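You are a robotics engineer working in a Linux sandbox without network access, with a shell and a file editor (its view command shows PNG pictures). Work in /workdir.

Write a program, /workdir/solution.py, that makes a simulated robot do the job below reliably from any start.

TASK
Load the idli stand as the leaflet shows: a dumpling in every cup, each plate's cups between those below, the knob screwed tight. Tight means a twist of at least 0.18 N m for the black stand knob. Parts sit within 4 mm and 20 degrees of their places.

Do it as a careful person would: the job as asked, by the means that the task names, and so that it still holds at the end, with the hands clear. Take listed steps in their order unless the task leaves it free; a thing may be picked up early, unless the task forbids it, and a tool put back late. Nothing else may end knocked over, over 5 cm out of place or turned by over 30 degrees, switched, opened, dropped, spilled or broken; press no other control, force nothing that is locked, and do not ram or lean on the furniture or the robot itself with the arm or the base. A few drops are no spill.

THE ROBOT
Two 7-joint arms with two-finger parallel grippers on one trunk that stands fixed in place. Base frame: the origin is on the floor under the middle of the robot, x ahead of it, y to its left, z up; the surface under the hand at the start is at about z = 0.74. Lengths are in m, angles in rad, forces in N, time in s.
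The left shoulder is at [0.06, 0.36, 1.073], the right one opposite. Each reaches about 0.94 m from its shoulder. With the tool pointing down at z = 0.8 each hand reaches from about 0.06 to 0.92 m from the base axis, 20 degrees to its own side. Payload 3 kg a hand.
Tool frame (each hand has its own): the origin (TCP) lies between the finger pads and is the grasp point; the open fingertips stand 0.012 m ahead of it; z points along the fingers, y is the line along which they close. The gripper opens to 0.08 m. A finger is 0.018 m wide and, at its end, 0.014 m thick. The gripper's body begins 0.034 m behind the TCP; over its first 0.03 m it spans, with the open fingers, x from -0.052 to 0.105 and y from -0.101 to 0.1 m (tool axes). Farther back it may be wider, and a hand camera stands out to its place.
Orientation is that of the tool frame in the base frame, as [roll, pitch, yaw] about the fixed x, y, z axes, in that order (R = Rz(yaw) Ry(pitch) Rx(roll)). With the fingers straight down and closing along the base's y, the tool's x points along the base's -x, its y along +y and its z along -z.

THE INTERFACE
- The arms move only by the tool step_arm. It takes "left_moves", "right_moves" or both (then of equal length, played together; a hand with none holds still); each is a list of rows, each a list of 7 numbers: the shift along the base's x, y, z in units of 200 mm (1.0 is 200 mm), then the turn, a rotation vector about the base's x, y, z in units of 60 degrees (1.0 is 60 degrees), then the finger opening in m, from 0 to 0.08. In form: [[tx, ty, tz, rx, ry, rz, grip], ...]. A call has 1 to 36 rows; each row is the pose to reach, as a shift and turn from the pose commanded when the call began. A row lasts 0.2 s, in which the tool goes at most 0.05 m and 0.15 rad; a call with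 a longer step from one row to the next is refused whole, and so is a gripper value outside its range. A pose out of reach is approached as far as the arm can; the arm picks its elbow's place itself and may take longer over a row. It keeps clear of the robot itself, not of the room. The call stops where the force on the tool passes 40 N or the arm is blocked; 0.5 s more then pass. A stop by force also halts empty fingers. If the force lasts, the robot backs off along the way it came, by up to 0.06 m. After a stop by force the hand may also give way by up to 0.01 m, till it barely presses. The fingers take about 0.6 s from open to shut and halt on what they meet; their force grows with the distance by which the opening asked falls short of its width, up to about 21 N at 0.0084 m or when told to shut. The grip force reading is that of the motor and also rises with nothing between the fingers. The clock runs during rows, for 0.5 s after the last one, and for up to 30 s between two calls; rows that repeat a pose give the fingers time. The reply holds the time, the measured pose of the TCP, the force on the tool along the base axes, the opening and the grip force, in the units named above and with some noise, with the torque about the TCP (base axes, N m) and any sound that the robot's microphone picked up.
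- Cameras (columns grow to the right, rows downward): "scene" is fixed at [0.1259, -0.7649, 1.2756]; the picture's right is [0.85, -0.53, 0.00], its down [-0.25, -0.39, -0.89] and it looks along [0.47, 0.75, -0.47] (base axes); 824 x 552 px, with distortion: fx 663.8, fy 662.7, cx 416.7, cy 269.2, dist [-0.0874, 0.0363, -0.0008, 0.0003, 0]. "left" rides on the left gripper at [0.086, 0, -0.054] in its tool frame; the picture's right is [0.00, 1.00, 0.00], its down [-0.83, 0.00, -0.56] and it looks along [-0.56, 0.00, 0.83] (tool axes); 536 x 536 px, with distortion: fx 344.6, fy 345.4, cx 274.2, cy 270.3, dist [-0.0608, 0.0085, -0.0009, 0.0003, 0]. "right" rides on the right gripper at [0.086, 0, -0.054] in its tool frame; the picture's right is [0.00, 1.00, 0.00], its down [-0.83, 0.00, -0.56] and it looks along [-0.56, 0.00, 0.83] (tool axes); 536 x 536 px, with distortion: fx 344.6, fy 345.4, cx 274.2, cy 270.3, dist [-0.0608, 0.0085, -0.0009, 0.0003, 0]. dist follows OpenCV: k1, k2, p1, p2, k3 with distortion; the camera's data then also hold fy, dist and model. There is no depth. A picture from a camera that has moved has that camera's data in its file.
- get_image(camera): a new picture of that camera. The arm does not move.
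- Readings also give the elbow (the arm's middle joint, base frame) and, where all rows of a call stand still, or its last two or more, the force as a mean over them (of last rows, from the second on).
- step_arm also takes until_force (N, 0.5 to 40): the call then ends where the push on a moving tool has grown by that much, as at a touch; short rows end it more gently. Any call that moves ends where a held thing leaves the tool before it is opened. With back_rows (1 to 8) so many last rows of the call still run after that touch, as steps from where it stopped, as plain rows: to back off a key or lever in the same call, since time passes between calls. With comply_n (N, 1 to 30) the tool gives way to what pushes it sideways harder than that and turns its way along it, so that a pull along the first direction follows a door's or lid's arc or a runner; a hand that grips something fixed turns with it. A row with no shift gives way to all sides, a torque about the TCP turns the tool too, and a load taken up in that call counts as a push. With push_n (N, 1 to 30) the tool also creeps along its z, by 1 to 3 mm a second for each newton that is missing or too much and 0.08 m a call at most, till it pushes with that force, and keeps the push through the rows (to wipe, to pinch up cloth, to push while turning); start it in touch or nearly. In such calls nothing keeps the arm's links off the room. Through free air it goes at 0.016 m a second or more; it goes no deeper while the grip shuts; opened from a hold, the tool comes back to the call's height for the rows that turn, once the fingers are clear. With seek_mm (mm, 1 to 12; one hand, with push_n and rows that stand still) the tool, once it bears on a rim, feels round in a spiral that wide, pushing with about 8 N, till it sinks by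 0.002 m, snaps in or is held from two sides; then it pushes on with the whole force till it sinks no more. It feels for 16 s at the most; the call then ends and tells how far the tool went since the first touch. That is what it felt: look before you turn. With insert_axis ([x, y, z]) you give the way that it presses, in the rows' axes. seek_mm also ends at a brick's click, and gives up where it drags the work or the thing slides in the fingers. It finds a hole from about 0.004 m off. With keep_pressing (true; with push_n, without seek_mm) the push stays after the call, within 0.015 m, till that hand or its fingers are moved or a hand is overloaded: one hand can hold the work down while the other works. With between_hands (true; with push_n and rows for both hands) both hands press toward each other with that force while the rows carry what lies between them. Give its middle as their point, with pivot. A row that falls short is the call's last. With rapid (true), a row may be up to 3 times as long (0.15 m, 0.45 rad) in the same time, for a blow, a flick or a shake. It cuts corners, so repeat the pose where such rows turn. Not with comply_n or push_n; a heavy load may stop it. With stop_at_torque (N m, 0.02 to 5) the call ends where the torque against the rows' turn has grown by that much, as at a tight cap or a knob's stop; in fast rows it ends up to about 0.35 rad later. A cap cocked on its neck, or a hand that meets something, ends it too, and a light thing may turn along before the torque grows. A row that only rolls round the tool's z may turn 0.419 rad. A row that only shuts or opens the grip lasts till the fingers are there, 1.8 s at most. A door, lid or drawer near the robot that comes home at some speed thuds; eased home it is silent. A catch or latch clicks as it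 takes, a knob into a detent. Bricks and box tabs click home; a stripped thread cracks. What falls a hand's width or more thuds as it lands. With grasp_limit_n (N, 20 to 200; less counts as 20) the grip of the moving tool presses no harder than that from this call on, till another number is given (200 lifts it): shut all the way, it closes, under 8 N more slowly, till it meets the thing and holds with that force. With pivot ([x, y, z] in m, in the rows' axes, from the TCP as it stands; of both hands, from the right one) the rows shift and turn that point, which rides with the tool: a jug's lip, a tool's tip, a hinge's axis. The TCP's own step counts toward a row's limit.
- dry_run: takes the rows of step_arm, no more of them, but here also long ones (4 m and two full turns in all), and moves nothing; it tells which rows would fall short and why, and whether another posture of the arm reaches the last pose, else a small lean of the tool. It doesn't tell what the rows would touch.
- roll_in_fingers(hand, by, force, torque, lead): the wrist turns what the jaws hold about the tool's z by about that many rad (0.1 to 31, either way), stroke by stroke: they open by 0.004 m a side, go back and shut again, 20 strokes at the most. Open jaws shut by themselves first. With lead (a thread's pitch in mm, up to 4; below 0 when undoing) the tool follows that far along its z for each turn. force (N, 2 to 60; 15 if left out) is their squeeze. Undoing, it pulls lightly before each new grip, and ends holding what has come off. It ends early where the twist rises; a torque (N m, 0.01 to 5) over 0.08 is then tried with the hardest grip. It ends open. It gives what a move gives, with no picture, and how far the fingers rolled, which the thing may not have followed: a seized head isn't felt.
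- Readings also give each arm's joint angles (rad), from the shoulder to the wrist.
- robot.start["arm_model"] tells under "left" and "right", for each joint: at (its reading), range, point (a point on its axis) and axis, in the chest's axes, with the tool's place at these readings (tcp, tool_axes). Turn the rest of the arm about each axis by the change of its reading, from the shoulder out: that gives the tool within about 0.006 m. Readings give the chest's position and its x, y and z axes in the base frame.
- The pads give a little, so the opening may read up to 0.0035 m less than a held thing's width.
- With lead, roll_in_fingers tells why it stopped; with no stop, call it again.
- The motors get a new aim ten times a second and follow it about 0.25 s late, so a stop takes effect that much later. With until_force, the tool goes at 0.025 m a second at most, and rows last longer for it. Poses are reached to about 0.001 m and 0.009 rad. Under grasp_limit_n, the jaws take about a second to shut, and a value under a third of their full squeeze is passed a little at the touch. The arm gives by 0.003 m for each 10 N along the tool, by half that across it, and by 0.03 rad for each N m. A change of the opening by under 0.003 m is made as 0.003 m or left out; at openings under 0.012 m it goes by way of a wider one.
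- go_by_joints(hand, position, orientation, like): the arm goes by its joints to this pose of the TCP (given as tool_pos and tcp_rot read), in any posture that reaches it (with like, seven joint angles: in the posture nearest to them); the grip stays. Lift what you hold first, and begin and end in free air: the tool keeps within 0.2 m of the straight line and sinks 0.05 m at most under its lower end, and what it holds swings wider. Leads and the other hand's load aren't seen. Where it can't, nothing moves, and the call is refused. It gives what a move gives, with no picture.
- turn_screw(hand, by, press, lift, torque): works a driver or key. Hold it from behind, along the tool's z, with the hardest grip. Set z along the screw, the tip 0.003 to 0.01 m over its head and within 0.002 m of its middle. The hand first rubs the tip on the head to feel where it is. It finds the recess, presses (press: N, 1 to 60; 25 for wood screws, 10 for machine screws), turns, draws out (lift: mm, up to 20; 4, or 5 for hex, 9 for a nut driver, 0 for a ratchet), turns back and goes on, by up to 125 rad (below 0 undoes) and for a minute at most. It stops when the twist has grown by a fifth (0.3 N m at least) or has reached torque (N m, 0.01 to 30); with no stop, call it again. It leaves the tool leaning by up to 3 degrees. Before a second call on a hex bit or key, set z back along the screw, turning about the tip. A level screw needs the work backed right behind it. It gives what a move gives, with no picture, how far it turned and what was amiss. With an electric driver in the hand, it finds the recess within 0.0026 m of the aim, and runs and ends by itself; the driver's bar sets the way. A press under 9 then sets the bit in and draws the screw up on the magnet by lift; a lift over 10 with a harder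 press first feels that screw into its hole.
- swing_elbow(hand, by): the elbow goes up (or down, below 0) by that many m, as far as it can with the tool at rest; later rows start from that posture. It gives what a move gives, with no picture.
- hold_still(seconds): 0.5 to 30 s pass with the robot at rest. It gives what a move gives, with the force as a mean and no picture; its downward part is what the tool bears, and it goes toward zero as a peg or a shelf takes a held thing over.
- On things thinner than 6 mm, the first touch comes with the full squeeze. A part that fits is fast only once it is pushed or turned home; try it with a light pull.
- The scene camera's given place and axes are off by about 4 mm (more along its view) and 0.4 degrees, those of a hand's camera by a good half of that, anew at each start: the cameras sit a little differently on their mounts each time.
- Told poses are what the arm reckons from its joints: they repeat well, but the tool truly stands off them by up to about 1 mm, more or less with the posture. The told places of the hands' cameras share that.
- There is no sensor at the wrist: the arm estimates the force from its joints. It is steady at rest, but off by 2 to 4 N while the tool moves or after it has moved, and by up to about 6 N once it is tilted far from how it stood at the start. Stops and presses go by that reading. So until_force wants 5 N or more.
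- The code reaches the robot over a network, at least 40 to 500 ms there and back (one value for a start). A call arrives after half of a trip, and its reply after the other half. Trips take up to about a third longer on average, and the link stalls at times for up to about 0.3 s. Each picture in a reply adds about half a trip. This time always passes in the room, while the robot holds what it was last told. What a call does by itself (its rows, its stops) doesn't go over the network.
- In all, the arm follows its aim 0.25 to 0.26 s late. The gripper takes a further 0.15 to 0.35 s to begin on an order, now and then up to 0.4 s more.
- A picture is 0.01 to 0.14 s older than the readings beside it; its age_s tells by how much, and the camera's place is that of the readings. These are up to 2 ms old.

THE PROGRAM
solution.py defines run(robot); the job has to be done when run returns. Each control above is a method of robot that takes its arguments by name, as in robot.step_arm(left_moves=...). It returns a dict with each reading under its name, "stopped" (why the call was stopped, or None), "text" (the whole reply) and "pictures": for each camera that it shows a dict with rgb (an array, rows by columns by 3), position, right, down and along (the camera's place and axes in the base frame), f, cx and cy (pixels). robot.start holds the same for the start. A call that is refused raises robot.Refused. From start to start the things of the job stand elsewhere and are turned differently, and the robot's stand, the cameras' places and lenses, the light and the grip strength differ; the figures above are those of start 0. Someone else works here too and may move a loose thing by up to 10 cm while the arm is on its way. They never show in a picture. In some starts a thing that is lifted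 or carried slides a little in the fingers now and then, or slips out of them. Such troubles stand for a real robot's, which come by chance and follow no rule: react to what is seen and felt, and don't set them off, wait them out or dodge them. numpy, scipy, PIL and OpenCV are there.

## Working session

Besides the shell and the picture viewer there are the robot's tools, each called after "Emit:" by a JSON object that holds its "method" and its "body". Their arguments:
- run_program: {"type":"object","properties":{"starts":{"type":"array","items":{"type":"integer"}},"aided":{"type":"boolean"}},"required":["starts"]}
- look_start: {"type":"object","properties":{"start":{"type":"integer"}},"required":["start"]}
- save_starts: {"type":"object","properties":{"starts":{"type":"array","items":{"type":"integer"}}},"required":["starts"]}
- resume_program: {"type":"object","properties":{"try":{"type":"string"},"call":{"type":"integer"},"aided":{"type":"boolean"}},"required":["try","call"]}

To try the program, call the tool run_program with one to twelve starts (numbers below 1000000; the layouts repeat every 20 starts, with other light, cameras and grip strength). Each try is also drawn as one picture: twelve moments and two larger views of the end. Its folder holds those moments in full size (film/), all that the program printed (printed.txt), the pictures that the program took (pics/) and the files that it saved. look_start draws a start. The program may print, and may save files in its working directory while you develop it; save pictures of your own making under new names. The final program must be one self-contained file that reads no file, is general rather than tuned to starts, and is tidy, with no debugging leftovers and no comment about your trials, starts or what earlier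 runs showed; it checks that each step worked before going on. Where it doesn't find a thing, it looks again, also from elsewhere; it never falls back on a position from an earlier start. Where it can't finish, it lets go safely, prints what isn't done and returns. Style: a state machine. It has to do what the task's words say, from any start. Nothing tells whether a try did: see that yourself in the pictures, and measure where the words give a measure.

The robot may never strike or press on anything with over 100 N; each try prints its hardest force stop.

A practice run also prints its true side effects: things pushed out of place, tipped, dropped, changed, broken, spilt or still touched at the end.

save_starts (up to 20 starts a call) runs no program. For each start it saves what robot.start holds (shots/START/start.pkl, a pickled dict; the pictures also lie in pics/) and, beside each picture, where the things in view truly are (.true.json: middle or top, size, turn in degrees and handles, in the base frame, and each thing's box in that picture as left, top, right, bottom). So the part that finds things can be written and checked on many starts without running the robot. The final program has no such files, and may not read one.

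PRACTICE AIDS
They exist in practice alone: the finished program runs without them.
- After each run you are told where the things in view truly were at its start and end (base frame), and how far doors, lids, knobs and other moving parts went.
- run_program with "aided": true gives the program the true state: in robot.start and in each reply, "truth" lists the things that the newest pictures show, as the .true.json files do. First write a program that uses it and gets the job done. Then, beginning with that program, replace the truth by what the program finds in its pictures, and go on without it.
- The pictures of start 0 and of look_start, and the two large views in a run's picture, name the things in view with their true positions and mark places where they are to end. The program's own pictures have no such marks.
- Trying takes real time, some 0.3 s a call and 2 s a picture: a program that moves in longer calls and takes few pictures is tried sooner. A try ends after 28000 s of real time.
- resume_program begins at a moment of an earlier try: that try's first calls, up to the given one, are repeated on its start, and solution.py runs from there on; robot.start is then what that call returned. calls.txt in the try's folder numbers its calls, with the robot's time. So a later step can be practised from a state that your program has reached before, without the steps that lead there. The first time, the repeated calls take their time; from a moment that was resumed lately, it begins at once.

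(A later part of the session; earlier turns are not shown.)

```bash
cd /workdir; cat src/head.txt; cat src/e_job.py
```

```text
"""Loads the idli stand: four plates with three dumplings each, spacers between them, the knob on top."""
from d_scene import *

HOVER = 0.045
ROD_VIEW = 0.115
HEMMED_IN = 0.14
DUMPLING_GRIP = 0.0352
TWIST_STEPS, TWIST_PUSH = 30, 0.66
MOST_STEPS, MOST_TROUBLES = 260, 20


def crowding(clearance):
    return np.inf if clearance < 0.001 else max(0.014 - clearance, 0) / 0.003


def is_tight(twists):
    """The moments are noisy, so a short run of them has to lie well over 0.18 N m, a long one a little."""
    return any(len(twists) >= count and np.mean(twists[-count:]) > least for count, least in ((8, 0.25), (16, 0.21)))


class Load:
    """A part that an arm is to take, or holds."""

    def __init__(self, kind, arm, source, grasp, end_yaw):
        self.kind, self.arm, self.source, self.grasp, self.end_yaw = kind, arm, source, grasp, end_yaw
        self.local = None
        self.tries = 0

    def pose(self):
        """Where the held part is now, were it set upright about the middle of its outline."""
        lift = self.kind.outline.lift
        point = self.arm.point(self.local + lift * attitude(0, self.grasp[4])[2]) - lift * UP
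        return upright(*point, self.source[3] + self.arm.pose[3] - self.grasp[3])


class Job:
    """The state machine: each state is a method that returns the next one."""

    def __init__(self, robot):
        self.robot = robot
        self.arms = [Arm(robot, "left"), Arm(robot, "right")]
        self.scene = Scene()
        self.uncalibrated = list(self.arms)
        self.load = None
        self.placed = None
        self.askew = None
        self.failed_grasps = []
        self.knob_tight = False

    def run(self):
        state, steps, troubles = self.start, 0, 0
        while state:
            steps += 1
            if steps > MOST_STEPS or troubles > MOST_TROUBLES:
                state = self.finish
            try:
                state = state()
            except (Trouble, self.robot.Refused) as trouble:
                print(f"{state.__name__}: {trouble}")
                troubles += 1
                state = None if state == self.finish else self.recover

    # Looking

    def use(self, arm):
        """Gives the table to this arm."""
        if arm is not self.arm or arm.has_drifted():
            self.arm.park()
            self.arm = arm
        if self.scene.stand is not None:
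            self.scene.stand[2] = arm.table

    def look_from(self, pose):
        self.arm.travel(pose)
        return self.arm.look()

    def overviews(self):
        """Pictures from above that cover this arm's side of the table."""
        arm = self.arm
        for x, y in ((0.48, 0.42), (0.63, 0.42), (0.63, 0.12), (0.48, 0.12)):
            yield self.look_from(arm.peer((x, arm.sign * y, arm.table), 0.4, deg(24), arm.sign * deg([0, 15, 30])))

    def sight_stand(self, view):
        """Finds the stand, by its top plate once it has one. Gives that plate's or the stand's pose."""
        scene, table = self.scene, self.arm.table
        if scene.plates:
            guesses = [scene.top_plate(), *view.search(RIM, scene.top_plate()[2], 0.45, 4)]
            fits = (fit_plate(view, guess) for guess in guesses if apart(guess, scene.stand) < 0.125)
            pose = next((fit for fit in fits if is_plate(view, fit) and abs(fit[2] - guesses[0][2]) < 0.007), None)
        else:
            fits = [settle([view], BASE, guess, 0.004) for guess in view.search(FOOT, table, 0.45, 8)]
            fits = [fit for fit in fits if scene.in_bounds(fit) and view.match(BASE, fit)[0] > 0.55]
            pose = max(fits, key=lambda fit: view.match(BASE, fit)[0], default=None)
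        if pose is not None:
            scene.stand = upright(*pose[:2], table)
            if scene.plates:
                scene.top_yaw += wrap(pose[3] - scene.top_yaw, CUP_TURN)
        return pose

    def stand_views(self):
        """Slanted pictures of the stand from its three sides, so that the rod falls between two cups."""
        scene, arm = self.scene, self.arm
        yaws = [yaw for yaw in arm.yaws() if abs(wrap(yaw - scene.top_yaw, CUP_TURN)) > deg(48)]
        for _ in range(3):
            point = np.r_[scene.stand[:2], scene.seat(max(scene.plates - 1, 0)) + PLATE_FACE]
            pose = arm.peer(point, 0.29, deg(8), yaws)
            if np.isfinite(arm.strain(pose)):
                yield self.look_from(pose)
            yaws = [yaw for yaw in yaws if abs(wrap(yaw - pose[3])) > deg(40)]

    def sight_rod(self, view, far):
        """Fits the rod's tip near where the stand is thought to be."""
        poses = lattice(self.scene.stand, x=(far, 0.0004), y=(far, 0.0004))
        scores = (view.match(TIP, poses) + view.match(ROD, poses)) / 2 - (apart(poses, self.scene.stand) / 0.007) ** 2
        return refine([view], ROD, poses[scores.argmax()], [0, 1])

    def sight_load(self, view):
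        """Measures how a plate or spacer has slid and turned in the fingers."""
        load, arm, outline = self.load, self.arm, self.load.kind.outline
        guess, spans, free = load.pose(), dict(x=(0.002, 0.001), y=(0.002, 0.001), z=(0.008, 0.001)), [0, 1, 2]
        if load.kind is PLATES:
            spans["yaw"], free = (deg(16), deg(1)), [0, 1, 2, 3, 4, 5]
        pose = refine([view], outline, best_of([view], outline, lattice(guess - upright(0, 0, 0.004), **spans)), free)
        self.log("load", load.kind.name, (pose - guess)[:3] @ attitude(arm.pose[3], 0) * 1e3, np.degrees(pose - guess)[3:], view.match(outline, pose))
        if view.match(outline, pose)[0] > 0.42:
            load.local = (pose[:3] - arm.pos) @ arm.axes
            load.source[3] += pose[3] - guess[3]

    def shows_dumpling(self, view):
        """Whether a dumpling is seen between the fingers."""
        pose = settle([view], DUMPLING, self.load.pose(), 0.004)
        self.log("held", dumpling_likeness(view, pose), self.arm.gap, self.arm.squeeze, (pose - self.load.pose())[:2] * 1e3)
        return dumpling_likeness(view, pose) > 0.2

    # Planning

    def wanted(self):
        """The kind of part that the leaflet calls for next, if any."""
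        scene = self.scene
        if scene.plates == scene.caps:
            return PLATES if scene.plates < PLATE_COUNT else None
        if not all(scene.filled):
            return DUMPLINGS
        if scene.plates == PLATE_COUNT:
            return KNOBS
        return TOPPLED if scene.loose[TOPPLED] else SPACERS

    def failures_at(self, place):
        return [grasp for grasp in self.failed_grasps if apart(grasp, place) < 0.02]

    def rod_route(self, yaw, lean):
        """The poses from which to see the rod and to go down it."""
        stand = self.scene.stand
        over = hand_pose(stand[:3] + TRAVEL * UP, yaw, lean)
        view = over + np.r_[(ROD_VIEW if lean > deg(20) else 0.04) * heading(yaw), 0, 0]
        return view, over, at_height(over, self.scene.seat(self.scene.caps) + 0.04)

    def cup_plan(self, cups, best_lean):
        """The cup and the hand pose of the easiest way to set a dumpling into one of these cups."""
        scene, arm, options = self.scene, self.arm, []
        for index in cups:
            cup, balls = scene.cup(index), scene.obstacles()
            balls = balls[(balls[:, 2] > cup[2] + 0.007) & (apart(balls, cup) > 0.001)]
            for pose in (hand_pose(cup[:3] + 0.0265 * UP, yaw, lean) for lean in DUMPLINGS.leans for yaw in arm.yaws()):
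                cost = arm.strain(pose, at_height(pose, arm.table + TRAVEL)) + ((pose[4] - best_lean) / deg(20)) ** 2
                if np.isfinite(cost):
                    options.append((cost + crowding(scene.clearance(arm, pose, 0.048, balls)), index, pose))
        cost, index, pose = min(options, key=lambda option: option[0], default=(np.inf, None, None))
        self.log("plan", cost)
        if not np.isfinite(cost):
            raise Trouble("no cup can be reached")
        return index, pose

    def grasp_plan(self, kind, arm, source):
        """The cost and the plan of the easiest way for an arm to bring a part to the rod."""
        scene, balls, options = self.scene, self.scene.obstacles(skip=source), []
        for rank, lean in enumerate(kind.leans):
            at_rod = {}
            if kind in (SPACERS, KNOBS):
                at_rod = {yaw: arm.strain(*self.rod_route(yaw, lean)) for yaw in arm.yaws()}
            for yaw in arm.yaws():
                if kind is TOPPLED and abs(wrap(yaw - source[3], np.pi)) > deg(2.6):
                    continue
                grasp = hand_pose(source[:3] + kind.grip_height * UP, yaw, lean)
                cost = arm.strain(grasp, at_height(grasp, arm.table + TRAVEL))
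                if not np.isfinite(cost):
                    continue
                cost += crowding(scene.clearance(arm, grasp, kind.opening, balls))
                cost += 3 * sum(abs(wrap(yaw - failed[3], np.pi)) < deg(42) for failed in self.failures_at(source))
                if kind is PLATES:
                    turn = wrap(scene.next_yaw() - source[3], CUP_TURN)
                    ends = [yaw + turn + n * CUP_TURN for n in (-1, 0, 1)]
                    ends = {end: arm.strain(*self.rod_route(end, lean)) for end in ends}
                else:
                    ends = at_rod or {yaw: 0.0}
                end = min(ends, key=lambda end: ends[end] + 0.15 * abs(end - yaw))
                cost += ends[end] + 0.15 * abs(end - yaw) + (0.3 * rank if kind is DUMPLINGS else 3.5 * bool(rank))
                options.append((cost, Load(kind, arm, source, grasp, end)))
        return min(options, key=lambda option: option[0], default=(np.inf, None))

    def choose(self, kind):
        """The part to take next: those near the stand come first, before the growing stack hems them in."""
        scene = self.scene

        def side(pose):
            return self.arms[0 if pose[1] > scene.stand[1] else 1]

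        def order(pose):
            distance = apart(pose, scene.stand)
            strayed = kind is DUMPLINGS and pose[2] < self.arm.table + TRAY / 2 and distance > HEMMED_IN
            return strayed, distance + 0.02 * (side(pose) is not self.arm)

        options = []
        for pose in sorted(scene.loose[kind], key=order):
            between = abs(pose[1] - scene.stand[1]) < 0.15
            plans = [self.grasp_plan(kind, arm, pose) for arm in (self.arms if between else [side(pose)])]
            options.append(min(plans, key=lambda plan: plan[0] + 0.5 * (plan[1] is None or plan[1].arm is not self.arm)))
            if options[-1][0] < (np.inf if kind is not PLATES and apart(pose, scene.stand) < HEMMED_IN else 3.0):
                return options[-1][1]
        cost, load = min(options, key=lambda option: option[0], default=(np.inf, None))
        if not np.isfinite(cost):
            raise Trouble(f"no {kind.name} is seen where it can be gripped")
        return load

    # States

    def start(self):
        self.arms[1].park()
        return self.calibrate

    def calibrate(self):
        """Finds how an arm's camera sits, and the table's height, from views of a plate."""
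        self.use(self.uncalibrated[0])
        arm = self.arm
        plates = next(filter(None, (find_plates(view, arm.table + TRAY) for view in self.overviews())), None)
        if not plates:
            raise Trouble("no plate is seen")
        plate = min(plates, key=lambda pose: apart(pose, arm.shoulder))
        views, poses = [], []
        for distance, yaw, lean in ((0.28, 0, 34), (0.19, 50, 34), (0.19, -90, 34), (0.19, -20, 34), (0.2, -20, 5)):
            arm.move(arm.peer(plate[:3] + PLATE_FACE * UP, distance, deg(lean), [arm.sign * deg(yaw)]))
            views.append(arm.look())
            plate = min(find_plates(views[-1], plate[2]), key=lambda pose: apart(pose, plate), default=None)
            if plate is None:
                raise Trouble("the plate is no longer in sight")
            poses.append(plate)
        mount, plate, misfit = calibrate(views, poses)
        self.log("calib", arm.side, mount * 1e3, plate[2], misfit)
        if misfit > 1.2:
            raise Trouble("the views of the plate disagree")
        arm.mount, arm.table = mount, plate[2] - TRAY
        self.uncalibrated.pop(0)
        return self.calibrate if self.uncalibrated else self.survey

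    def survey(self):
        """Maps the whole table."""
        scene, stand_seen = self.scene, False
        scene.tray_spots = scene.tray_spots[:0]
        for arm in sorted(self.arms, key=lambda arm: arm is not self.arm):
            self.use(arm)
            for view in self.overviews():
                stand_seen = stand_seen or self.sight_stand(view) is not None
                scene.note_trays(view, arm.table)
                scene.note(view, arm.table)
        if not stand_seen:
            raise Trouble("the stand is not seen")
        if scene.back is None:
            scene.set_back()
        self.log("survey", {k.name: len(v) for k, v in scene.loose.items()}, scene.stand[:3], scene.back)
        return self.inspect

    def inspect(self):
        """Checks on the stand itself what has been done; where it is not as expected, three views decide."""
        scene, readings = self.scene, []
        placed, self.placed = self.placed, None
        for view in self.stand_views():
            plate = self.sight_stand(view)
            if plate is None:
                continue
            scene.note(view, self.arm.table)
            if not scene.plates:
                return self.approach
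            if placed is PLATES and scene.plates > 1 and abs(scene.stagger_error()) > deg(7):
                return self.turn_plate
            readings.append(scene.read_top(view))
            self.log("inspect", placed and placed.name, *self.dev_top(view, plate))
            if readings[-1] != scene.top_load():
                continue
            for index, offset in scene.offsets_in_cups(view, plate).items():
                if placed is DUMPLINGS and np.linalg.norm(offset) > 0.0036 and len(self.failures_at(scene.cup(index))) < 3:
                    self.askew = index, offset
                    return self.straighten
            return self.approach if self.wanted() else self.finish if self.knob_tight else self.tighten
        if readings:
            *scene.filled, capped = (np.mean(readings, 0) + 0.01 * np.array(scene.top_load()) > 0.5).tolist()
            scene.caps = scene.plates - 1 + capped
            return self.survey
        if placed is PLATES:
            scene.plates -= 1
            scene.filled = [scene.plates > 0] * 3
        raise Trouble("the stand is not as expected")

    def approach(self):
        """Goes over the next part and looks at it again from close by."""
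        scene, kind = self.scene, self.wanted()
        load, count = self.choose(kind), len(scene.loose[kind])
        arm = load.arm
        self.use(arm)
        arm.opening = kind.opening
        view = self.look_from(at_height(load.grasp, load.grasp[2] + HOVER))
        scene.note(view, arm.table)
        seen = scene.nearest(kind, load.source, 0.008)
        self.log("approach", kind.name, arm.side, load.source[:4], np.degrees(load.grasp[3:]), np.degrees(load.end_yaw), None if seen is None else (seen - load.source)[:4] * 1e3)
        if seen is None and len(scene.loose[kind]) >= count:
            return self.approach
        if seen is None or not kind.is_there(view, seen):
            scene.forget(kind, load.source)
            raise Trouble(f"the {kind.name} is not where it was")
        if kind is TOPPLED:
            load.grasp[3] += wrap(seen[3] - load.grasp[3], np.pi)
        load.source, load.grasp = seen, hand_pose(seen[:3] + kind.grip_height * UP, *load.grasp[3:])
        if scene.clearance(arm, load.grasp, kind.opening, scene.obstacles(skip=seen)) < 0.001:
            return self.approach
        self.load = load
        return self.grip

    def reach(self, pose, kind):
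        """Lowers the open fingers round a part on the rod."""
        arm = self.arm
        arm.opening = kind.opening
        arm.travel(at_height(pose, arm.table + TRAVEL))
        if not arm.feel_down(pose):
            raise Trouble(f"the fingers met something on the way down to the {kind.name}")

    def close_on(self, kind):
        arm = self.arm
        arm.close_firmly()
        self.log("grip", kind.name, arm.gap, arm.opening, arm.squeeze, arm.pos * 1e3)
        if not kind.width - 0.0045 < arm.gap < kind.width + 0.002:
            raise Trouble(f"the fingers did not close on the {kind.name}")

    def grip(self):
        """Takes the part and lifts it; a dumpling that is too tight between the fingers is tried from another side."""
        load, arm, kind = self.load, self.arm, self.load.kind
        arm.move(at_height(load.grasp, load.grasp[2] + 0.028))
        if kind is DUMPLINGS:
            if not arm.wedge_onto(load.grasp, DUMPLING_GRIP, min(8 + len(self.failures_at(load.source)), 10)):
                self.log("wedge", np.array(arm.felt), "refused")
                self.failed_grasps.append(load.grasp)
                self.let_go()
                return self.approach
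            self.log("wedge", np.array(arm.felt))
        elif arm.feel_down(load.grasp):
            self.close_on(kind)
        else:
            raise Trouble(f"the fingers met something on the way down to the {kind.name}")
        self.log("grip" if kind is DUMPLINGS else "down", kind.name, arm.gap, arm.opening, arm.squeeze, arm.lift, (arm.pos - load.grasp[:3]) * 1e3)
        load.local = (load.source[:3] - arm.pos) @ arm.axes * (1, 0, 1)
        self.scene.forget(kind, load.source)
        arm.rise()
        return self.delivery()

    def delivery(self):
        """The state that deals with the held part."""
        return {DUMPLINGS: self.fill_cup, TOPPLED: self.stand_up}.get(self.load.kind, self.sight)

    def stand_up(self):
        """Tips a toppled spacer nearly upright on a free spot, where it falls onto its end."""
        arm, scene = self.arm, self.scene
        balls, source = scene.obstacles(), self.load.source
        spots = sorted(scene.free_spots(source), key=lambda spot: apart(spot, source))[:12]
        poses = [hand_pose(spot[:3] + 0.0175 * UP, yaw, deg(-25)) for spot in spots for yaw in arm.yaws()[::3]]
        costs = [arm.strain(pose, at_height(pose, arm.table + TRAVEL))
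                 + crowding(scene.clearance(arm, pose, TOPPLED.opening, balls)) for pose in poses]
        if not np.isfinite(min(costs, default=np.inf)):
            raise Trouble("there is no room to stand the spacer up")
        pose = poses[np.argmin(costs)]
        self.log("standup", pose[:3], np.degrees(pose[3:]), min(costs))
        arm.travel(at_height(pose, pose[2] + 0.02))
        arm.feel_down(pose)
        self.log("down", (arm.pos - pose[:3]) * 1e3, arm.lift, arm.gap)
        self.let_go()
        return self.survey

    def fill_cup(self):
        """Takes the dumpling down to just above the floor of a free cup."""
        load, arm, scene = self.load, self.arm, self.scene
        index, pose = self.cup_plan(np.flatnonzero(np.logical_not(scene.filled)), load.grasp[4])
        view = self.look_from(at_height(pose, arm.table + TRAVEL))
        if not self.shows_dumpling(view):
            raise Trouble("the dumpling is not in the fingers")
        view.hide(DUMPLING.placed(load.pose(), view.eye)[0][0])
        before = scene.cup(index)
        if self.sight_stand(view) is None:
            raise Trouble("the top plate is not seen")
        self.log("cup", index, 0, np.degrees(pose[3:]), (scene.cup(index) - before)[:3] * 1e3)
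        if apart(scene.cup(index), before) > 0.004:
            return self.fill_cup
        pose[:2] = (scene.cup(index)[:3] - attitude(*pose[3:]) @ load.local)[:2]
        arm.move(at_height(pose, arm.pose[2]), at_height(pose, pose[2] + 0.02))
        if not arm.feel_down(pose) and arm.pos[2] > pose[2] + 0.008:
            raise Trouble("the hand met something over the cup")
        self.centre_over(index)
        scene.filled[index] = True
        return self.release

    def centre_over(self, index):
        """Brings the held dumpling over the very middle of a cup, going by a picture of both from close by."""
        load, arm, scene = self.load, self.arm, self.scene
        view, along = arm.look(), heading(arm.pose[3])
        foot = load.local + np.clip(dumpling_offset(view, load.pose()) @ along, -0.003, 0.003) * along @ arm.axes
        view.hide(DUMPLING.placed(load.pose(), view.eye)[0][0])
        if not scene.refit_top(view):
            self.log("centre: plate not seen")
            return
        self.log("centre", (foot - load.local) * 1e3, (scene.cup(index)[:3] - arm.point(foot))[:2] * 1e3)
        for _ in range(3):
            if apart(arm.point(foot), scene.cup(index)) > 0.0007:
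                arm.move(at_height(arm.steer(foot, scene.cup(index)[:3]), arm.pose[2]))
        self.log("centred", (scene.cup(index)[:3] - arm.point(foot))[:2] * 1e3)

    def straighten(self):
        """Takes a dumpling that lies off the middle of its cup by its top, and sets it right."""
        arm, (index, offset) = self.arm, self.askew
        pose = self.cup_plan([index], DUMPLINGS.leans[0])[1]
        grasp = pose + np.r_[offset, 0, 0]
        self.failed_grasps.append(grasp)
        arm.opening = DUMPLINGS.opening
        arm.travel(at_height(grasp, grasp[2] + 0.024))
        arm.wedge_onto(grasp, DUMPLING_GRIP, 6)
        self.log("straighten", index, offset * 1e3, np.degrees(pose[3:]), np.array(arm.felt))
        height = arm.pose[2] + 0.003
        arm.move(at_height(grasp, height), at_height(pose, height))
        self.let_go()
        self.placed = DUMPLINGS
        return self.inspect

    def sight(self):
        """Looks at the rod past the held part."""
        load, arm, scene = self.load, self.arm, self.scene
        view = self.look_from(self.rod_route(load.end_yaw, load.grasp[4])[0])
        if load.kind is not KNOBS:
            self.sight_load(view)
        if load.kind is PLATES:
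            view.hide(load.pose()[:3] + arc(PLATE_RADIUS + 0.002, PLATE_FACE, 48)[:, :3])
        before = scene.stand
        plate_seen = scene.plates > 0 and self.sight_stand(view) is not None
        if apart(scene.stand, before) > 0.01:
            return self.sight
        rod = self.sight_rod(view, 0.002 if plate_seen else 0.005)
        self.log("rod", plate_seen, (scene.stand - before)[:2] * 1e3, (rod - scene.stand)[:2] * 1e3, view.match(TIP, rod), view.match(SHAFT, rod))
        if not (plate_seen or scene.glimpses_top(view) or max(view.match(TIP, rod), view.match(SHAFT, rod)) > 0.48):
            raise Trouble("the rod is not seen")
        if load.kind is PLATES:
            load.end_yaw += wrap(scene.next_yaw() - load.pose()[3], CUP_TURN)
        scene.stand = rod
        return self.screw_on if load.kind is KNOBS else self.thread

    def poke(self, mouth, aim):
        """Lowers a bore's mouth onto a point; tells how far it sank below that."""
        arm = self.arm
        for height in (0.007, 0.003):
            arm.move(arm.steer(mouth, aim + height * UP))
        arm.feel_down(arm.steer(mouth, aim - 0.01 * UP))
        self.log("poke", (arm.point(mouth) - aim) * 1e3, arm.reply[arm.side + "_contact_force"])
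        return aim[2] - arm.point(mouth)[2]

    def find_rod(self, mouth, depth):
        """Feels for the rod's tip with a bore, until that sinks by depth or clearly deeper than beside the rod."""
        load, arm = self.load, self.arm
        tip = self.scene.stand[:3] + ROD_TOP * UP
        arm.move(hand_pose(np.r_[tip[:2], arm.point(mouth)[2]], load.end_yaw, load.grasp[4], mouth))
        aims, felt = [tip, *(tip + 0.002 * heading(deg(np.arange(0, 360, 60))))], []
        for _ in range(len(aims)):
            aim = aims.pop(0)
            sunk = self.poke(mouth, aim)
            if sunk > depth or any(sunk > other + 0.003 for other, _ in felt):
                return
            aims = [place for other, place in felt if other > sunk + 0.003][-1:] + aims
            felt.append((sunk, aim))
            arm.move(at_height(arm.pose, arm.pose[2] + 0.006))
        raise Trouble(f"the {load.kind.name} does not go onto the rod")

    def thread(self):
        """Slips a plate or spacer over the rod and takes it down as far as the hand can go."""
        load, arm, scene = self.load, self.arm, self.scene
        lean = load.grasp[4]
        self.find_rod(load.local + (HUB_FOOT if load.kind is PLATES else 0.0) * attitude(0, lean)[2], 0.006)
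        seat = scene.seat(scene.plates) if load.kind is PLATES else scene.cap()[2]
        lowest = scene.stand[2] + ROD_TOP - (0.093 if lean > deg(20) else 0.03)
        pose = at_height(arm.pose, max(arm.pose[2] + seat + 0.0015 - load.pose()[2], lowest))
        ok = arm.feel_down(pose)
        self.log("down", ok, (arm.pos - pose[:3]) * 1e3, arm.reply["stopped"], arm.reply[arm.side + "_contact_force"])
        if load.kind is PLATES:
            scene.due_yaw, scene.top_yaw = scene.next_yaw(), load.pose()[3]
            scene.plates, scene.filled = scene.plates + 1, [False] * 3
        else:
            scene.caps += 1
        return self.release

    def let_go(self):
        """Opens the fingers, if they are closed, and takes the hand straight up."""
        arm = self.arm
        arm.loosen()
        self.load = None
        arm.rise()
        arm.opening = 0.08

    def release(self):
        self.placed = self.load.kind
        self.let_go()
        return self.inspect

    def turn_plate(self):
        """Turns the top plate by its hub until its cups lie between those below."""
        arm, scene = self.arm, self.scene
        plate, turn = scene.top_plate(), (0, 0, 0, scene.stagger_error(), 0)
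        poses = [hand_pose(plate[:3] + PLATES.grip_height * UP, yaw, PLATES.leans[0]) for yaw in arm.yaws()]
        self.reach(min(poses, key=lambda pose: arm.strain(pose, pose - turn, at_height(pose, arm.table + TRAVEL))), PLATES)
        self.close_on(PLATES)
        self.sight_stand(arm.look())
        self.log("turn", np.degrees(turn[3]), np.degrees(scene.stagger_error()))
        arm.move(arm.pose - (0, 0, 0, scene.stagger_error(), 0))
        self.let_go()
        self.placed = PLATES
        return self.inspect

    def screw_on(self):
        """Sets the knob on the rod and spins it down to the top plate."""
        self.find_rod(self.load.local, 0.0015)
        self.load, self.scene.caps = None, PLATE_COUNT
        self.arm.run_down(self.scene.cap()[2] + 0.0315)
        self.log("rolled", self.arm.pos * 1e3, self.arm.reply["stopped"])
        return self.inspect

    def grip_knob(self):
        """Closes on the knob on the rod; gives the moment felt in a turn with the fingers still open."""
        arm, point = self.arm, self.scene.cap()[:3] + 0.029 * UP
        poses = [hand_pose(point, yaw, 0.0) for yaw in arm.yaws()]
        start = min(poses, key=lambda pose: arm.strain(pose, pose - (0, 0, 0, TWIST_STEPS * TWIST_STEP, 0)))
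        self.reach(start, KNOBS)
        idle = [arm.twist() for _ in range(TWIST_STEPS)]
        self.log("idle", arm.side, np.degrees(start[3]), np.mean(idle), np.std(idle), np.array(idle))
        arm.move(start)
        self.close_on(KNOBS)
        return np.mean(idle)

    def tighten(self):
        """Turns the knob tight, pressing down so that the stand does not turn along."""
        arm, twists = self.arm, []
        idle = self.grip_knob()
        push, lowest = TWIST_PUSH * min(arm.squeeze, 24), arm.pos[2] - 0.0045
        arm.play([arm.pose] * 10, push_n=push)
        while not is_tight(twists) and len(twists) < TWIST_STEPS and arm.pos[2] > lowest:
            twists.append(arm.twist(push_n=push) - idle)
            self.log("twist", twists[-1], np.mean(twists[-8:]), arm.pos[2] * 1e3, arm.lift, arm.gap)
        arm.move(at_height(arm.pose, arm.pose[2] + GIVE * push))
        arm.loosen()
        arm.aim = arm.pos, arm.axes
        self.log("eased", arm.pos[2] * 1e3, arm.lift)
        self.knob_tight = is_tight(twists)
        if self.knob_tight:
            return self.inspect
        if np.mean(twists[-12:]) < 0.08:
            arm.run_down(self.scene.cap()[2] + 0.0315)
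        raise Trouble("the knob is not tight yet")

    def put_back(self):
        """Sets the held part down where it came from."""
        arm, grasp = self.arm, self.load.grasp
        arm.travel(at_height(grasp, grasp[2] + HOVER))
        arm.feel_down(grasp)
        self.let_go()
        return self.survey

    def holds(self):
        """Whether a part is in the fingers."""
        load, arm = self.load, self.arm
        if load is None or load.local is None:
            return False
        arm.set_fingers(arm.opening, 2)
        return self.shows_dumpling(arm.look()) if load.kind is DUMPLINGS else arm.gap > load.kind.width / 2

    def recover(self):
        """Gets clear, then tries again with a held part or else looks over the table anew."""
        load, arm = self.load, self.arm
        if self.holds():
            self.use(arm)
            load.tries += 1
            return self.put_back if load.tries > 2 else self.delivery()
        if load:
            self.failed_grasps.append(load.grasp)
        self.let_go()
        return self.calibrate if self.uncalibrated else self.survey

    def finish(self):
        """Tells what is not done, sets down what is held and takes the hands away."""
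        scene = self.scene
        if not self.knob_tight:
            dumplings = 3 * max(scene.plates - 1, 0) + sum(scene.filled)
            print(f"Not done: the stand holds {scene.plates} of {PLATE_COUNT} plates, {dumplings} of "
                  f"{3 * PLATE_COUNT} dumplings and {scene.caps} of {PLATE_COUNT - 1} spacers; the knob is not tight.")
        if self.holds():
            self.put_back()
        self.let_go()
        self.arm.park()


def run(robot):
    Job(robot).run()
```

```bash
cd /workdir; cat src/c_arm.py src/d_scene.py
```

```text
from b_things import *

# A hand pose is (x, y, z, yaw, lean): the fingers point down, lean raises the
# camera's side, and the wrist then stands off toward yaw.
CAMERA, CAMERA_SIGHT = np.array([0.086, 0.0, -0.054]), np.array([-0.562, 0.0, 0.827])
CAMERA_DOWN = deg(34)
TRAVEL = ROD_TOP + 0.055
TWIST_STEP = 0.06
GIVE = 0.0003
FOREARM_RADIUS = 0.064
ELBOW_UP = [-0.35, -0.6, 0.0, 2.6, 0.0, 1.1, -0.35]


def attitude(yaw, lean):
    return Rotation.from_euler("yz", [lean, yaw]).as_matrix() @ np.diag([-1.0, 1.0, -1.0])


def hand_pose(point, yaw, lean, local=np.zeros(3)):
    """The pose that brings a point of the tool frame to a point of the room."""
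    return np.r_[np.asarray(point)[:3] - attitude(yaw, lean) @ local, yaw, lean]


def at_height(pose, z):
    return np.r_[pose[:2], z, pose[3:]]


def hand_boxes(opening):
    """The hand as boxes (low corner, high corner) in the tool frame."""
    inner = opening / 2
    boxes = [((-0.023, -0.102, -0.046), (0.023, 0.102, -0.034)), ((-0.032, -0.102, -0.107), (0.032, 0.102, -0.046)),
             ((-0.055, -0.03, -0.085), (-0.03, 0.03, -0.042)), ((0.03, -0.006, -0.1), (0.075, 0.006, -0.062)),
             ((0.07, -0.02, -0.087), (0.112, 0.02, -0.046))]
    boxes += [((-x, -y, -0.25), (x, y, -0.107)) for x, y in ((0.046, 0.018), (0.018, 0.046), (0.036, 0.036))]
    for half, thick, back, front in ((0.009, 0.015, -0.012, 0.012), (0.011, 0.028, -0.034, -0.012)):
        boxes += [((-half, inner, back), (half, inner + thick, front)),
                  ((-half, -inner - thick, back), (half, -inner, front))]
    return np.array(boxes)


class Trouble(Exception):
    """A step did not go as planned."""


class Arm:
    def __init__(self, robot, side):
        self.robot, self.side = robot, side
        self.sign = 1 if side == "left" else -1
        self.shoulder = np.add(robot.start["chest position"], robot.start["arm_model"][side]["point"][0])
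        self.mount = np.zeros(6)
        self.table = 0.74
        self.opening, self.gripping = 0.08, False
        self.read(robot.start)
        self.aim = self.pos, self.axes

    def read(self, reply):
        self.reply = reply
        self.pos = np.array(reply[self.side + "_tool_pos"], float)
        self.axes = Rotation.from_euler("xyz", reply[self.side + "_tcp_rot"]).as_matrix()
        self.gap = reply[self.side + "_finger_gap"]
        self.squeeze = reply[self.side + "_gripper_force"]
        self.lift = reply[self.side + "_contact_force"][2]
        self.joints = np.array(reply[self.side + "_joint angles"])

    @property
    def pose(self):
        """The pose last commanded, with the yaw inside the wrist's range."""
        pos, axes = self.aim
        middle = -self.sign * deg(65)
        yaw = middle + wrap(np.arctan2(-axes[0, 1], axes[1, 1]) - middle)
        return np.r_[pos, yaw, np.arctan2(axes[2, 0], -axes[2, 2])]

    def point(self, local):
        return self.pos + self.axes @ local

    def play(self, poses, openings=None, **guard):
        pos, axes = self.aim
        rows = [[*(pose[:3] - pos) / 0.2, *Rotation.from_matrix(attitude(*pose[3:]) @ axes.T).as_rotvec() / deg(60),
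                 opening] for pose, opening in zip(poses, openings or [self.opening] * len(poses))]
        self.read(self.robot.step_arm(**{self.side + "_moves": np.array(rows).tolist()}, **guard))
        self.aim = poses[-1][:3], attitude(*poses[-1][3:])
        stopped = self.reply["stopped"]
        if not stopped and np.linalg.norm(self.pos - self.aim[0]) > 0.01:
            stopped = "the pose was not reached"
        if stopped:
            self.aim = self.pos, self.axes
        return stopped

    def try_move(self, *poses, step=0.045, **guard):
        """Goes through the poses in straight legs; tells why it stopped, if it did."""
        path, here = [], self.pose
        for pose in poses:
            leg = pose - here
            count = int(max(np.linalg.norm(leg[:3]) / step, np.linalg.norm(leg[3:]) / 0.125)) + 1
            path += [here] * bool(path) + list(np.linspace(here, pose, count + 1)[1:])
            here = pose
        for first in range(0, len(path), 24):
            stopped = self.play(path[first:first + 24], **guard)
            if stopped:
                return stopped
        return None

    def move(self, *poses, **options):
        stopped = self.try_move(*poses, **options)
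        if stopped:
            raise Trouble(f"the {self.side} arm stopped: {stopped}")

    def feel_down(self, pose):
        """Lowers the hand gently; tells whether it got there without meeting anything."""
        for _ in range(2):
            stopped = self.try_move(pose, step=0.006, until_force=7)
            if not stopped or self.pos[2] < pose[2] + 0.002:
                return True
            if self.lift > 3:
                break
        return False

    def rise(self):
        """Straight up to the height that clears the rod, the first of it slowly."""
        height = self.table + TRAVEL
        if self.pose[2] < height - 0.001:
            self.move(at_height(self.pose, min(self.pose[2] + 0.02, height)), at_height(self.pose, height), step=0.033)

    def travel(self, pose):
        """Up to the height that clears the rod, across, and down to the pose."""
        height = self.table + TRAVEL
        self.rise()
        self.move(*[at_height(pose, height)] * bool(pose[2] < height - 0.001), pose)

    def set_fingers(self, opening, rows=1):
        self.opening = opening
        self.play([self.pose] * rows)

    def close_firmly(self):
        self.gripping = True
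        self.set_fingers(0.0)
        self.set_fingers(0.0, 2)

    def wedge_onto(self, pose, opening, force):
        """Takes a soft thing by sliding the fingers down over it; tells whether that took no more than the force.

        Jaws that are held off the asked opening squeeze hard. So they are set in
        free air, and the order is then eased by too little for them to follow.
        """
        self.set_fingers(opening)
        self.set_fingers(opening)
        self.opening, self.gripping = self.gap + 0.0014, True
        self.felt = []
        if not self.feel_down(at_height(pose, pose[2] + 0.021)):
            return False
        idle = self.lift
        for height in (0.016, 0.012, 0.009, 0.007, 0.005, 0.0035, 0.002, 0.0):
            self.move(at_height(pose, pose[2] + height))
            self.felt.append(self.lift - idle)
            if self.lift - idle > force:
                return False
        return True

    def loosen(self):
        if self.gripping:
            self.set_fingers(self.gap + 0.01)
            self.set_fingers(self.opening, 2)
            self.gripping = False

    def run_down(self, height):
        """Spins a nut down its thread until it bears, taking hold no lower than height. The fingers end open."""
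        left = 50.0
        for _ in range(6):
            if self.pos[2] < height and not self.gripping:
                self.move(at_height(self.pose, height))
            self.read(self.robot.roll_in_fingers(hand=self.side, by=min(left, 30), force=15, torque=0.08, lead=1.0))
            self.aim, self.opening, self.gripping = (self.pos, self.axes), self.gap, False
            left -= abs(self.reply["fingers rolled"])
            if self.reply["stopped"] or left < 1:
                break

    def twist(self, **guard):
        """Turns the hand a step clockwise; gives the moment that it then feels against the turn."""
        poses = self.pose - np.outer([0.5, 1, 1, 1], (0, 0, 0, TWIST_STEP, 0))
        stopped = self.play(poses, **guard)
        if stopped:
            raise Trouble(f"the {self.side} arm stopped: {stopped}")
        return self.reply[self.side + "_moment"][2]

    def steer(self, local, point):
        """The pose that takes a point of the tool to the given point, going by where it is now."""
        return self.pose + np.r_[point - self.point(local), 0, 0]

    def look(self):
        picture = self.robot.get_image(camera=self.side)["pictures"][self.side]
        return View(picture, self.pos, self.axes, self.gap, self.mount)

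    def posture(self, pose):
        """With the elbow up: the wrist's place, the forearm's way, the arm's stretch, the wrist's twist and roll."""
        axes = attitude(*pose[3:])
        tool, flange = axes[:, 2], pose[:3] - 0.207 * axes[:, 2]
        bearing = np.arctan2(*(flange - self.shoulder)[1::-1])
        outward = straight = unit(heading(bearing) - (heading(bearing) @ tool) * tool)
        for _ in range(4):
            wrist = flange - 0.088 * outward
            stretch, way = np.linalg.norm(wrist - self.shoulder), unit(wrist - self.shoulder)
            dip = np.arccos(np.clip((stretch ** 2 + 0.393 ** 2 - 0.327 ** 2) / (0.786 * stretch), -1, 1)) + deg(12)
            forearm = np.cos(dip) * way - np.sin(dip) * unit(UP - way[2] * way)
            if abs(pose[4]) > deg(1):
                outward = unit(forearm - (forearm @ tool) * tool)
        roll = np.arctan2(-outward @ axes[:, 1], -outward @ axes[:, 0])
        roll = pose[3] - bearing + wrap(roll - pose[3] + bearing)
        twist = np.arccos(np.clip(outward @ straight, -1, 1))
        return wrist, forearm, stretch, twist, self.sign * roll

    def forearm_spots(self, pose):
        """The middles of balls that make up the forearm, which stands out to one side of the wrist."""
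        wrist, forearm = self.posture(pose)[:2]
        aside = unit(np.cross(forearm, attitude(*pose[3:])[:, 2]))
        return np.array([wrist + y * aside - back * forearm for y in (-0.012, 0.035, 0.08) for back in (0, 0.06, 0.12)])

    def strain(self, *poses):
        """How awkward the poses are for the arm; infinite if one is out of its range."""
        worst = 0.0
        for pose in poses:
            _, forearm, stretch, twist, roll = self.posture(pose)
            bend = np.arccos(forearm @ attitude(*pose[3:])[:, 2])
            if not (0.22 < stretch < 0.705 and twist < 1.4 and -3.4 < roll < 1.85):
                return np.inf
            worst = max(worst, max(stretch - 0.64, 0) / 0.04 + max(0.4 - bend, 0) / 0.3 + max(twist - 0.8, 0) / 0.3
                        + max(abs(roll + 0.78) - 2.0, 0) / 0.4 + 0.1 * abs(roll))
        return worst

    def yaws(self):
        return self.sign * deg(np.arange(-230, 101, 5))

    def peer(self, point, distance, lean, yaws=None):
        """The easiest pose from which the camera looks at a point."""
        poses = [hand_pose(point, yaw, lean, CAMERA + distance * CAMERA_SIGHT)
                 for yaw in (self.yaws() if yaws is None else yaws)]
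        now = self.pose[3]
        return min(poses, key=lambda pose: self.strain(pose) + 0.2 * abs(pose[3] - now))

    def has_drifted(self):
        """Whether the elbow has wandered so far that the shoulder may come to the end of its range."""
        return abs(self.joints[2]) > 0.9

    def park(self):
        """Takes the hand off to its own side and sets the elbow upright."""
        self.rise()
        self.move(np.array([*(self.shoulder[:2] + (0.33, self.sign * 0.12)), self.table + 0.36, 0.0, 0.0]))
        if abs(self.joints[2]) > 0.4:
            self.read(self.robot.go_by_joints(hand=self.side, position=self.pos.tolist(),
                                              orientation=self.reply[self.side + "_tcp_rot"], like=ELBOW_UP))
            self.aim = self.pos, self.axes
from c_arm import *

PLATE_COUNT = 4
KINDS = (PLATES, SPACERS, DUMPLINGS, KNOBS, TOPPLED)


def balls_at(kind, pose):
    return kind.balls + np.r_[pose[:3], 0]


class Scene:
    """What is known of the table: the loose parts, the stand and what is on it.

    A cap is what sits on a plate's hub: a spacer or, on the last plate, the knob.
    """

    def __init__(self):
        self.loose = {kind: [] for kind in KINDS}
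        self.tray_spots = np.zeros((0, 3))
        self.back = None
        self.stand = None
        self.plates = self.caps = 0
        self.top_yaw = self.due_yaw = 0.0
        self.filled = [False] * 3

    def seat(self, tier):
        """The height of a plate's foot on the stand."""
        return self.stand[2] + FIRST_SEAT + tier * TIER

    def top_plate(self):
        return upright(*self.stand[:2], self.seat(self.plates - 1), self.top_yaw)

    def next_yaw(self):
        """The yaw at which a further plate has its cups between those below."""
        return self.top_yaw + CUP_TURN / 2 if self.plates else 0.0

    def stagger_error(self):
        return wrap(self.top_yaw - self.due_yaw, CUP_TURN)

    def cup(self, index):
        """Where a dumpling stands in a cup of the top plate."""
        return upright(*self.top_plate()[:3] + CUP_CIRCLE * heading(self.top_yaw + index * CUP_TURN) + CUP_FLOOR * UP)

    def cap(self):
        """Where the cap of the top plate stands."""
        return self.top_plate() + upright(0, 0, HUB_TOP)

    def top_load(self):
        """Whether each cup of the top plate holds a dumpling, and its hub a cap."""
        return [*self.filled, self.caps == self.plates]

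    def read_top(self, view):
        """The same as a picture shows it."""
        balls = [settle([view], DUMPLING, self.cup(index), 0.004) for index in range(3)]
        if self.plates < PLATE_COUNT:
            capped = view.match(COLLAR, lattice(self.cap(), x=(0.001, 0.0005), y=(0.001, 0.0005))).max() > 0.4
        else:
            capped = is_knob(view, best_of([view], KNOB, lattice(self.cap(), x=(0.002, 0.001), y=(0.002, 0.001), z=(0.006, 0.001))))
        return [*(is_dumpling(view, ball) for ball in balls), capped]

    def offsets_in_cups(self, view, plate):
        """How far each dumpling on the top plate, as fitted in this picture, lies from the middle of its cup."""
        return {index: dumpling_offset(view, at_height(self.cup(index), plate[2] + CUP_FLOOR))
                for index in range(3) if self.filled[index]}

    def refit_top(self, view):
        """Corrects the top plate's place by a picture from close by; tells whether that shows it."""
        poses = lattice(self.top_plate() + upright(0, 0, 0.001),
                        x=(0.004, 0.0008), y=(0.004, 0.0008), z=(0.002, 0.001), yaw=(deg(2), deg(1)))
        pose = refine([view], PLATE, best_of([view], PLATE, poses), [0, 1, 2, 3])
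        seen = view.match(PLATE, pose, share=0.25)[0] > 0.35
        if seen:
            self.stand, self.top_yaw = upright(*pose[:2], self.stand[2]), pose[3]
        return seen

    def glimpses_top(self, view):
        """Whether a picture shows a part of the top plate, if only a sliver, in its place."""
        poses = lattice(self.top_plate(), x=(0.0028, 0.0007), y=(0.0028, 0.0007), yaw=(deg(2), deg(1)))
        return self.plates > 0 and view.match(PLATE, poses, share=0.15).max() > 0.68

    def behind_stand(self, view, pose):
        """Whether the stand or its load is in the line of sight to a place."""
        if self.stand is None:
            return False
        line = np.linspace(pose[:3] + 0.02 * UP, view.eye, 100)
        radius, top = (PLATE_RADIUS, self.seat(self.plates) - 0.004) if self.plates else (STAND_RADIUS, pose[2] + 0.025)
        return bool(np.any((apart(line, self.stand) < radius) & (line[:, 2] < top)))

    def in_plain_sight(self, view, kind, pose):
        steep = apart(view.eye, pose) < 0.75 * (view.eye[2] - pose[2])
        return steep and not self.behind_stand(view, pose) and view.shows(kind.outline.placed(pose, view.eye)[0][0]).all()

    def in_bounds(self, pose):
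        return 0.2 < pose[0] < (self.back or 0.85) and abs(pose[1]) < 0.75

    def lacks_spacer(self):
        return self.back is not None and len(self.loose[SPACERS]) + self.caps < PLATE_COUNT - 1

    def note(self, view, table):
        """Brings the loose parts up to date with a picture."""
        for kind in KINDS if self.lacks_spacer() else KINDS[:-1]:
            found = [pose for pose in kind.find(view, table + TRAY)
                     if self.in_bounds(pose) and not self.behind_stand(view, pose)]
            if kind is PLATES:
                found = [pose for pose in found if self.stand is None or apart(pose, self.stand) > 0.05]
            else:
                found = [pose if self.on_tray(pose) else settle([view], kind.outline, pose - upright(0, 0, TRAY), 0.005)
                         for pose in found if self.on_tray(pose) or not is_glint(view, pose)]
            unseen = [pose for pose in self.loose[kind] if not self.in_plain_sight(view, kind, pose)]
            self.loose[kind] = distinct(found + unseen, 0.9 * max(kind.width, 0.12 * (kind is PLATES)))
        for kind in KINDS[1:]:
            self.drop_near(kind, self.loose[PLATES], PLATE_RADIUS - 0.01)
        for kind in KINDS[1:-1]:
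            self.drop_near(TOPPLED, self.loose[kind], kind.width / 2 + 0.007)
        if not self.lacks_spacer():
            self.loose[TOPPLED] = []

    def drop_near(self, kind, points, radius):
        self.loose[kind] = [pose for pose in self.loose[kind] if all(apart(pose, point) > radius for point in points)]

    def on_tray(self, pose):
        """Whether there is tray on all sides of a place."""
        offsets = self.tray_spots[apart(self.tray_spots, pose) < 0.05, :2] - pose[:2]
        return len({tuple(side) for side in offsets[abs(offsets).min(1) > 0.003] > 0}) == 4

    def note_trays(self, view, table):
        spots = lattice(upright(*view.eye[:2].round(2), table + TRAY_RIM), x=(0.25, 0.005), y=(0.25, 0.005))[:, :3]
        colours = view.colours(spots)
        self.tray_spots = np.vstack([self.tray_spots, spots[view.shows(spots)][is_red(colours) | is_green(colours)]])

    def set_back(self):
        """The hands keep in front of a slope that rises from just behind the farthest part."""
        plates = max(pose[0] for pose in self.loose[PLATES]) + 0.1
        for kind in KINDS[1:]:
            self.loose[kind] = [pose for pose in self.loose[kind] if pose[0] < plates]
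        self.back = max([plates] + [pose[0] + 0.05 for pose in self.loose[DUMPLINGS]])

    def nearest(self, kind, point, within):
        pose = min(self.loose[kind], key=lambda pose: apart(pose, point), default=None)
        return pose if pose is not None and apart(pose, point) < within else None

    def forget(self, kind, point):
        self.drop_near(kind, [point], kind.width / 2)

    def free_spots(self, near):
        """Places on a tray round a point that are well off its rim, the stand and all parts."""
        balls = self.obstacles()
        spots = lattice(upright(*near[:2], self.stand[2] + TRAY), x=(0.2, 0.025), y=(0.2, 0.025))
        return [spot for spot in spots if np.min(apart(balls, spot) - balls[:, 3]) > 0.035 and apart(spot, self.stand) > 0.14
                and all(self.on_tray(spot[:3] + 0.025 * way) for way in heading(deg([0, 90, 180, 270])))]

    def obstacles(self, skip=None):
        """Everything as balls (x, y, z, radius), but for the loose part at skip."""
        balls = [balls_at(kind, pose) for kind in KINDS for pose in self.loose[kind]
                 if skip is None or apart(pose, skip) > 0.008]
        x, y, table = self.stand[:3]
        balls += [disc(STAND_RADIUS, 0.004, 0.006) + (x, y, table, 0),
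                  [(x, y, table + z, 0.003) for z in np.arange(ROD_TOP, 0, -0.004)]]
        if self.plates:
            levels = np.arange(self.seat(self.plates - 1), self.seat(0) - 0.001, -TIER / 4)
            balls.append(balls_at(PLATES, self.top_plate()))
            balls += [ring(PLATE_RADIUS, 0.006, 0.006) + (x, y, z, 0) for z in levels[1:]]
        balls += [balls_at(DUMPLINGS, self.cup(index)) for index in range(3) if self.filled[index]]
        if skip is not None and skip[2] < table + TRAY / 2:
            rim = self.tray_spots[apart(self.tray_spots, skip) < 0.06]
            balls.append(np.insert(rim - 0.002 * UP, 3, 0.002, axis=1))
        return np.vstack(balls)

    def clearance(self, arm, pose, opening, balls):
        """The least room between the hand and forearm at a pose and the balls or the slope at the back."""
        axes, boxes = attitude(*pose[3:]), hand_boxes(opening)
        balls = balls[apart(balls, pose) < 0.3]
        local = ((balls[:, :3] - pose[:3]) @ axes)[:, None]
        outside = np.maximum(np.maximum(boxes[:, 0] - local, local - boxes[:, 1]), 0)
        to_hand = np.linalg.norm(outside, axis=2).min(1)
        to_arm = np.linalg.norm(balls[:, None, :3] - arm.forearm_spots(pose), axis=2).min(1) - FOREARM_RADIUS
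        slope = unit(np.array([1.0, 0.0, -0.45]))
        reach = np.maximum(boxes[:, 0] * (slope @ axes), boxes[:, 1] * (slope @ axes)).sum(1).max()
        to_back = slope @ ((self.back, 0, arm.table) - pose[:3]) - reach
        return min(np.min(np.minimum(to_hand, to_arm) - balls[:, 3], initial=1.0), to_back)
```

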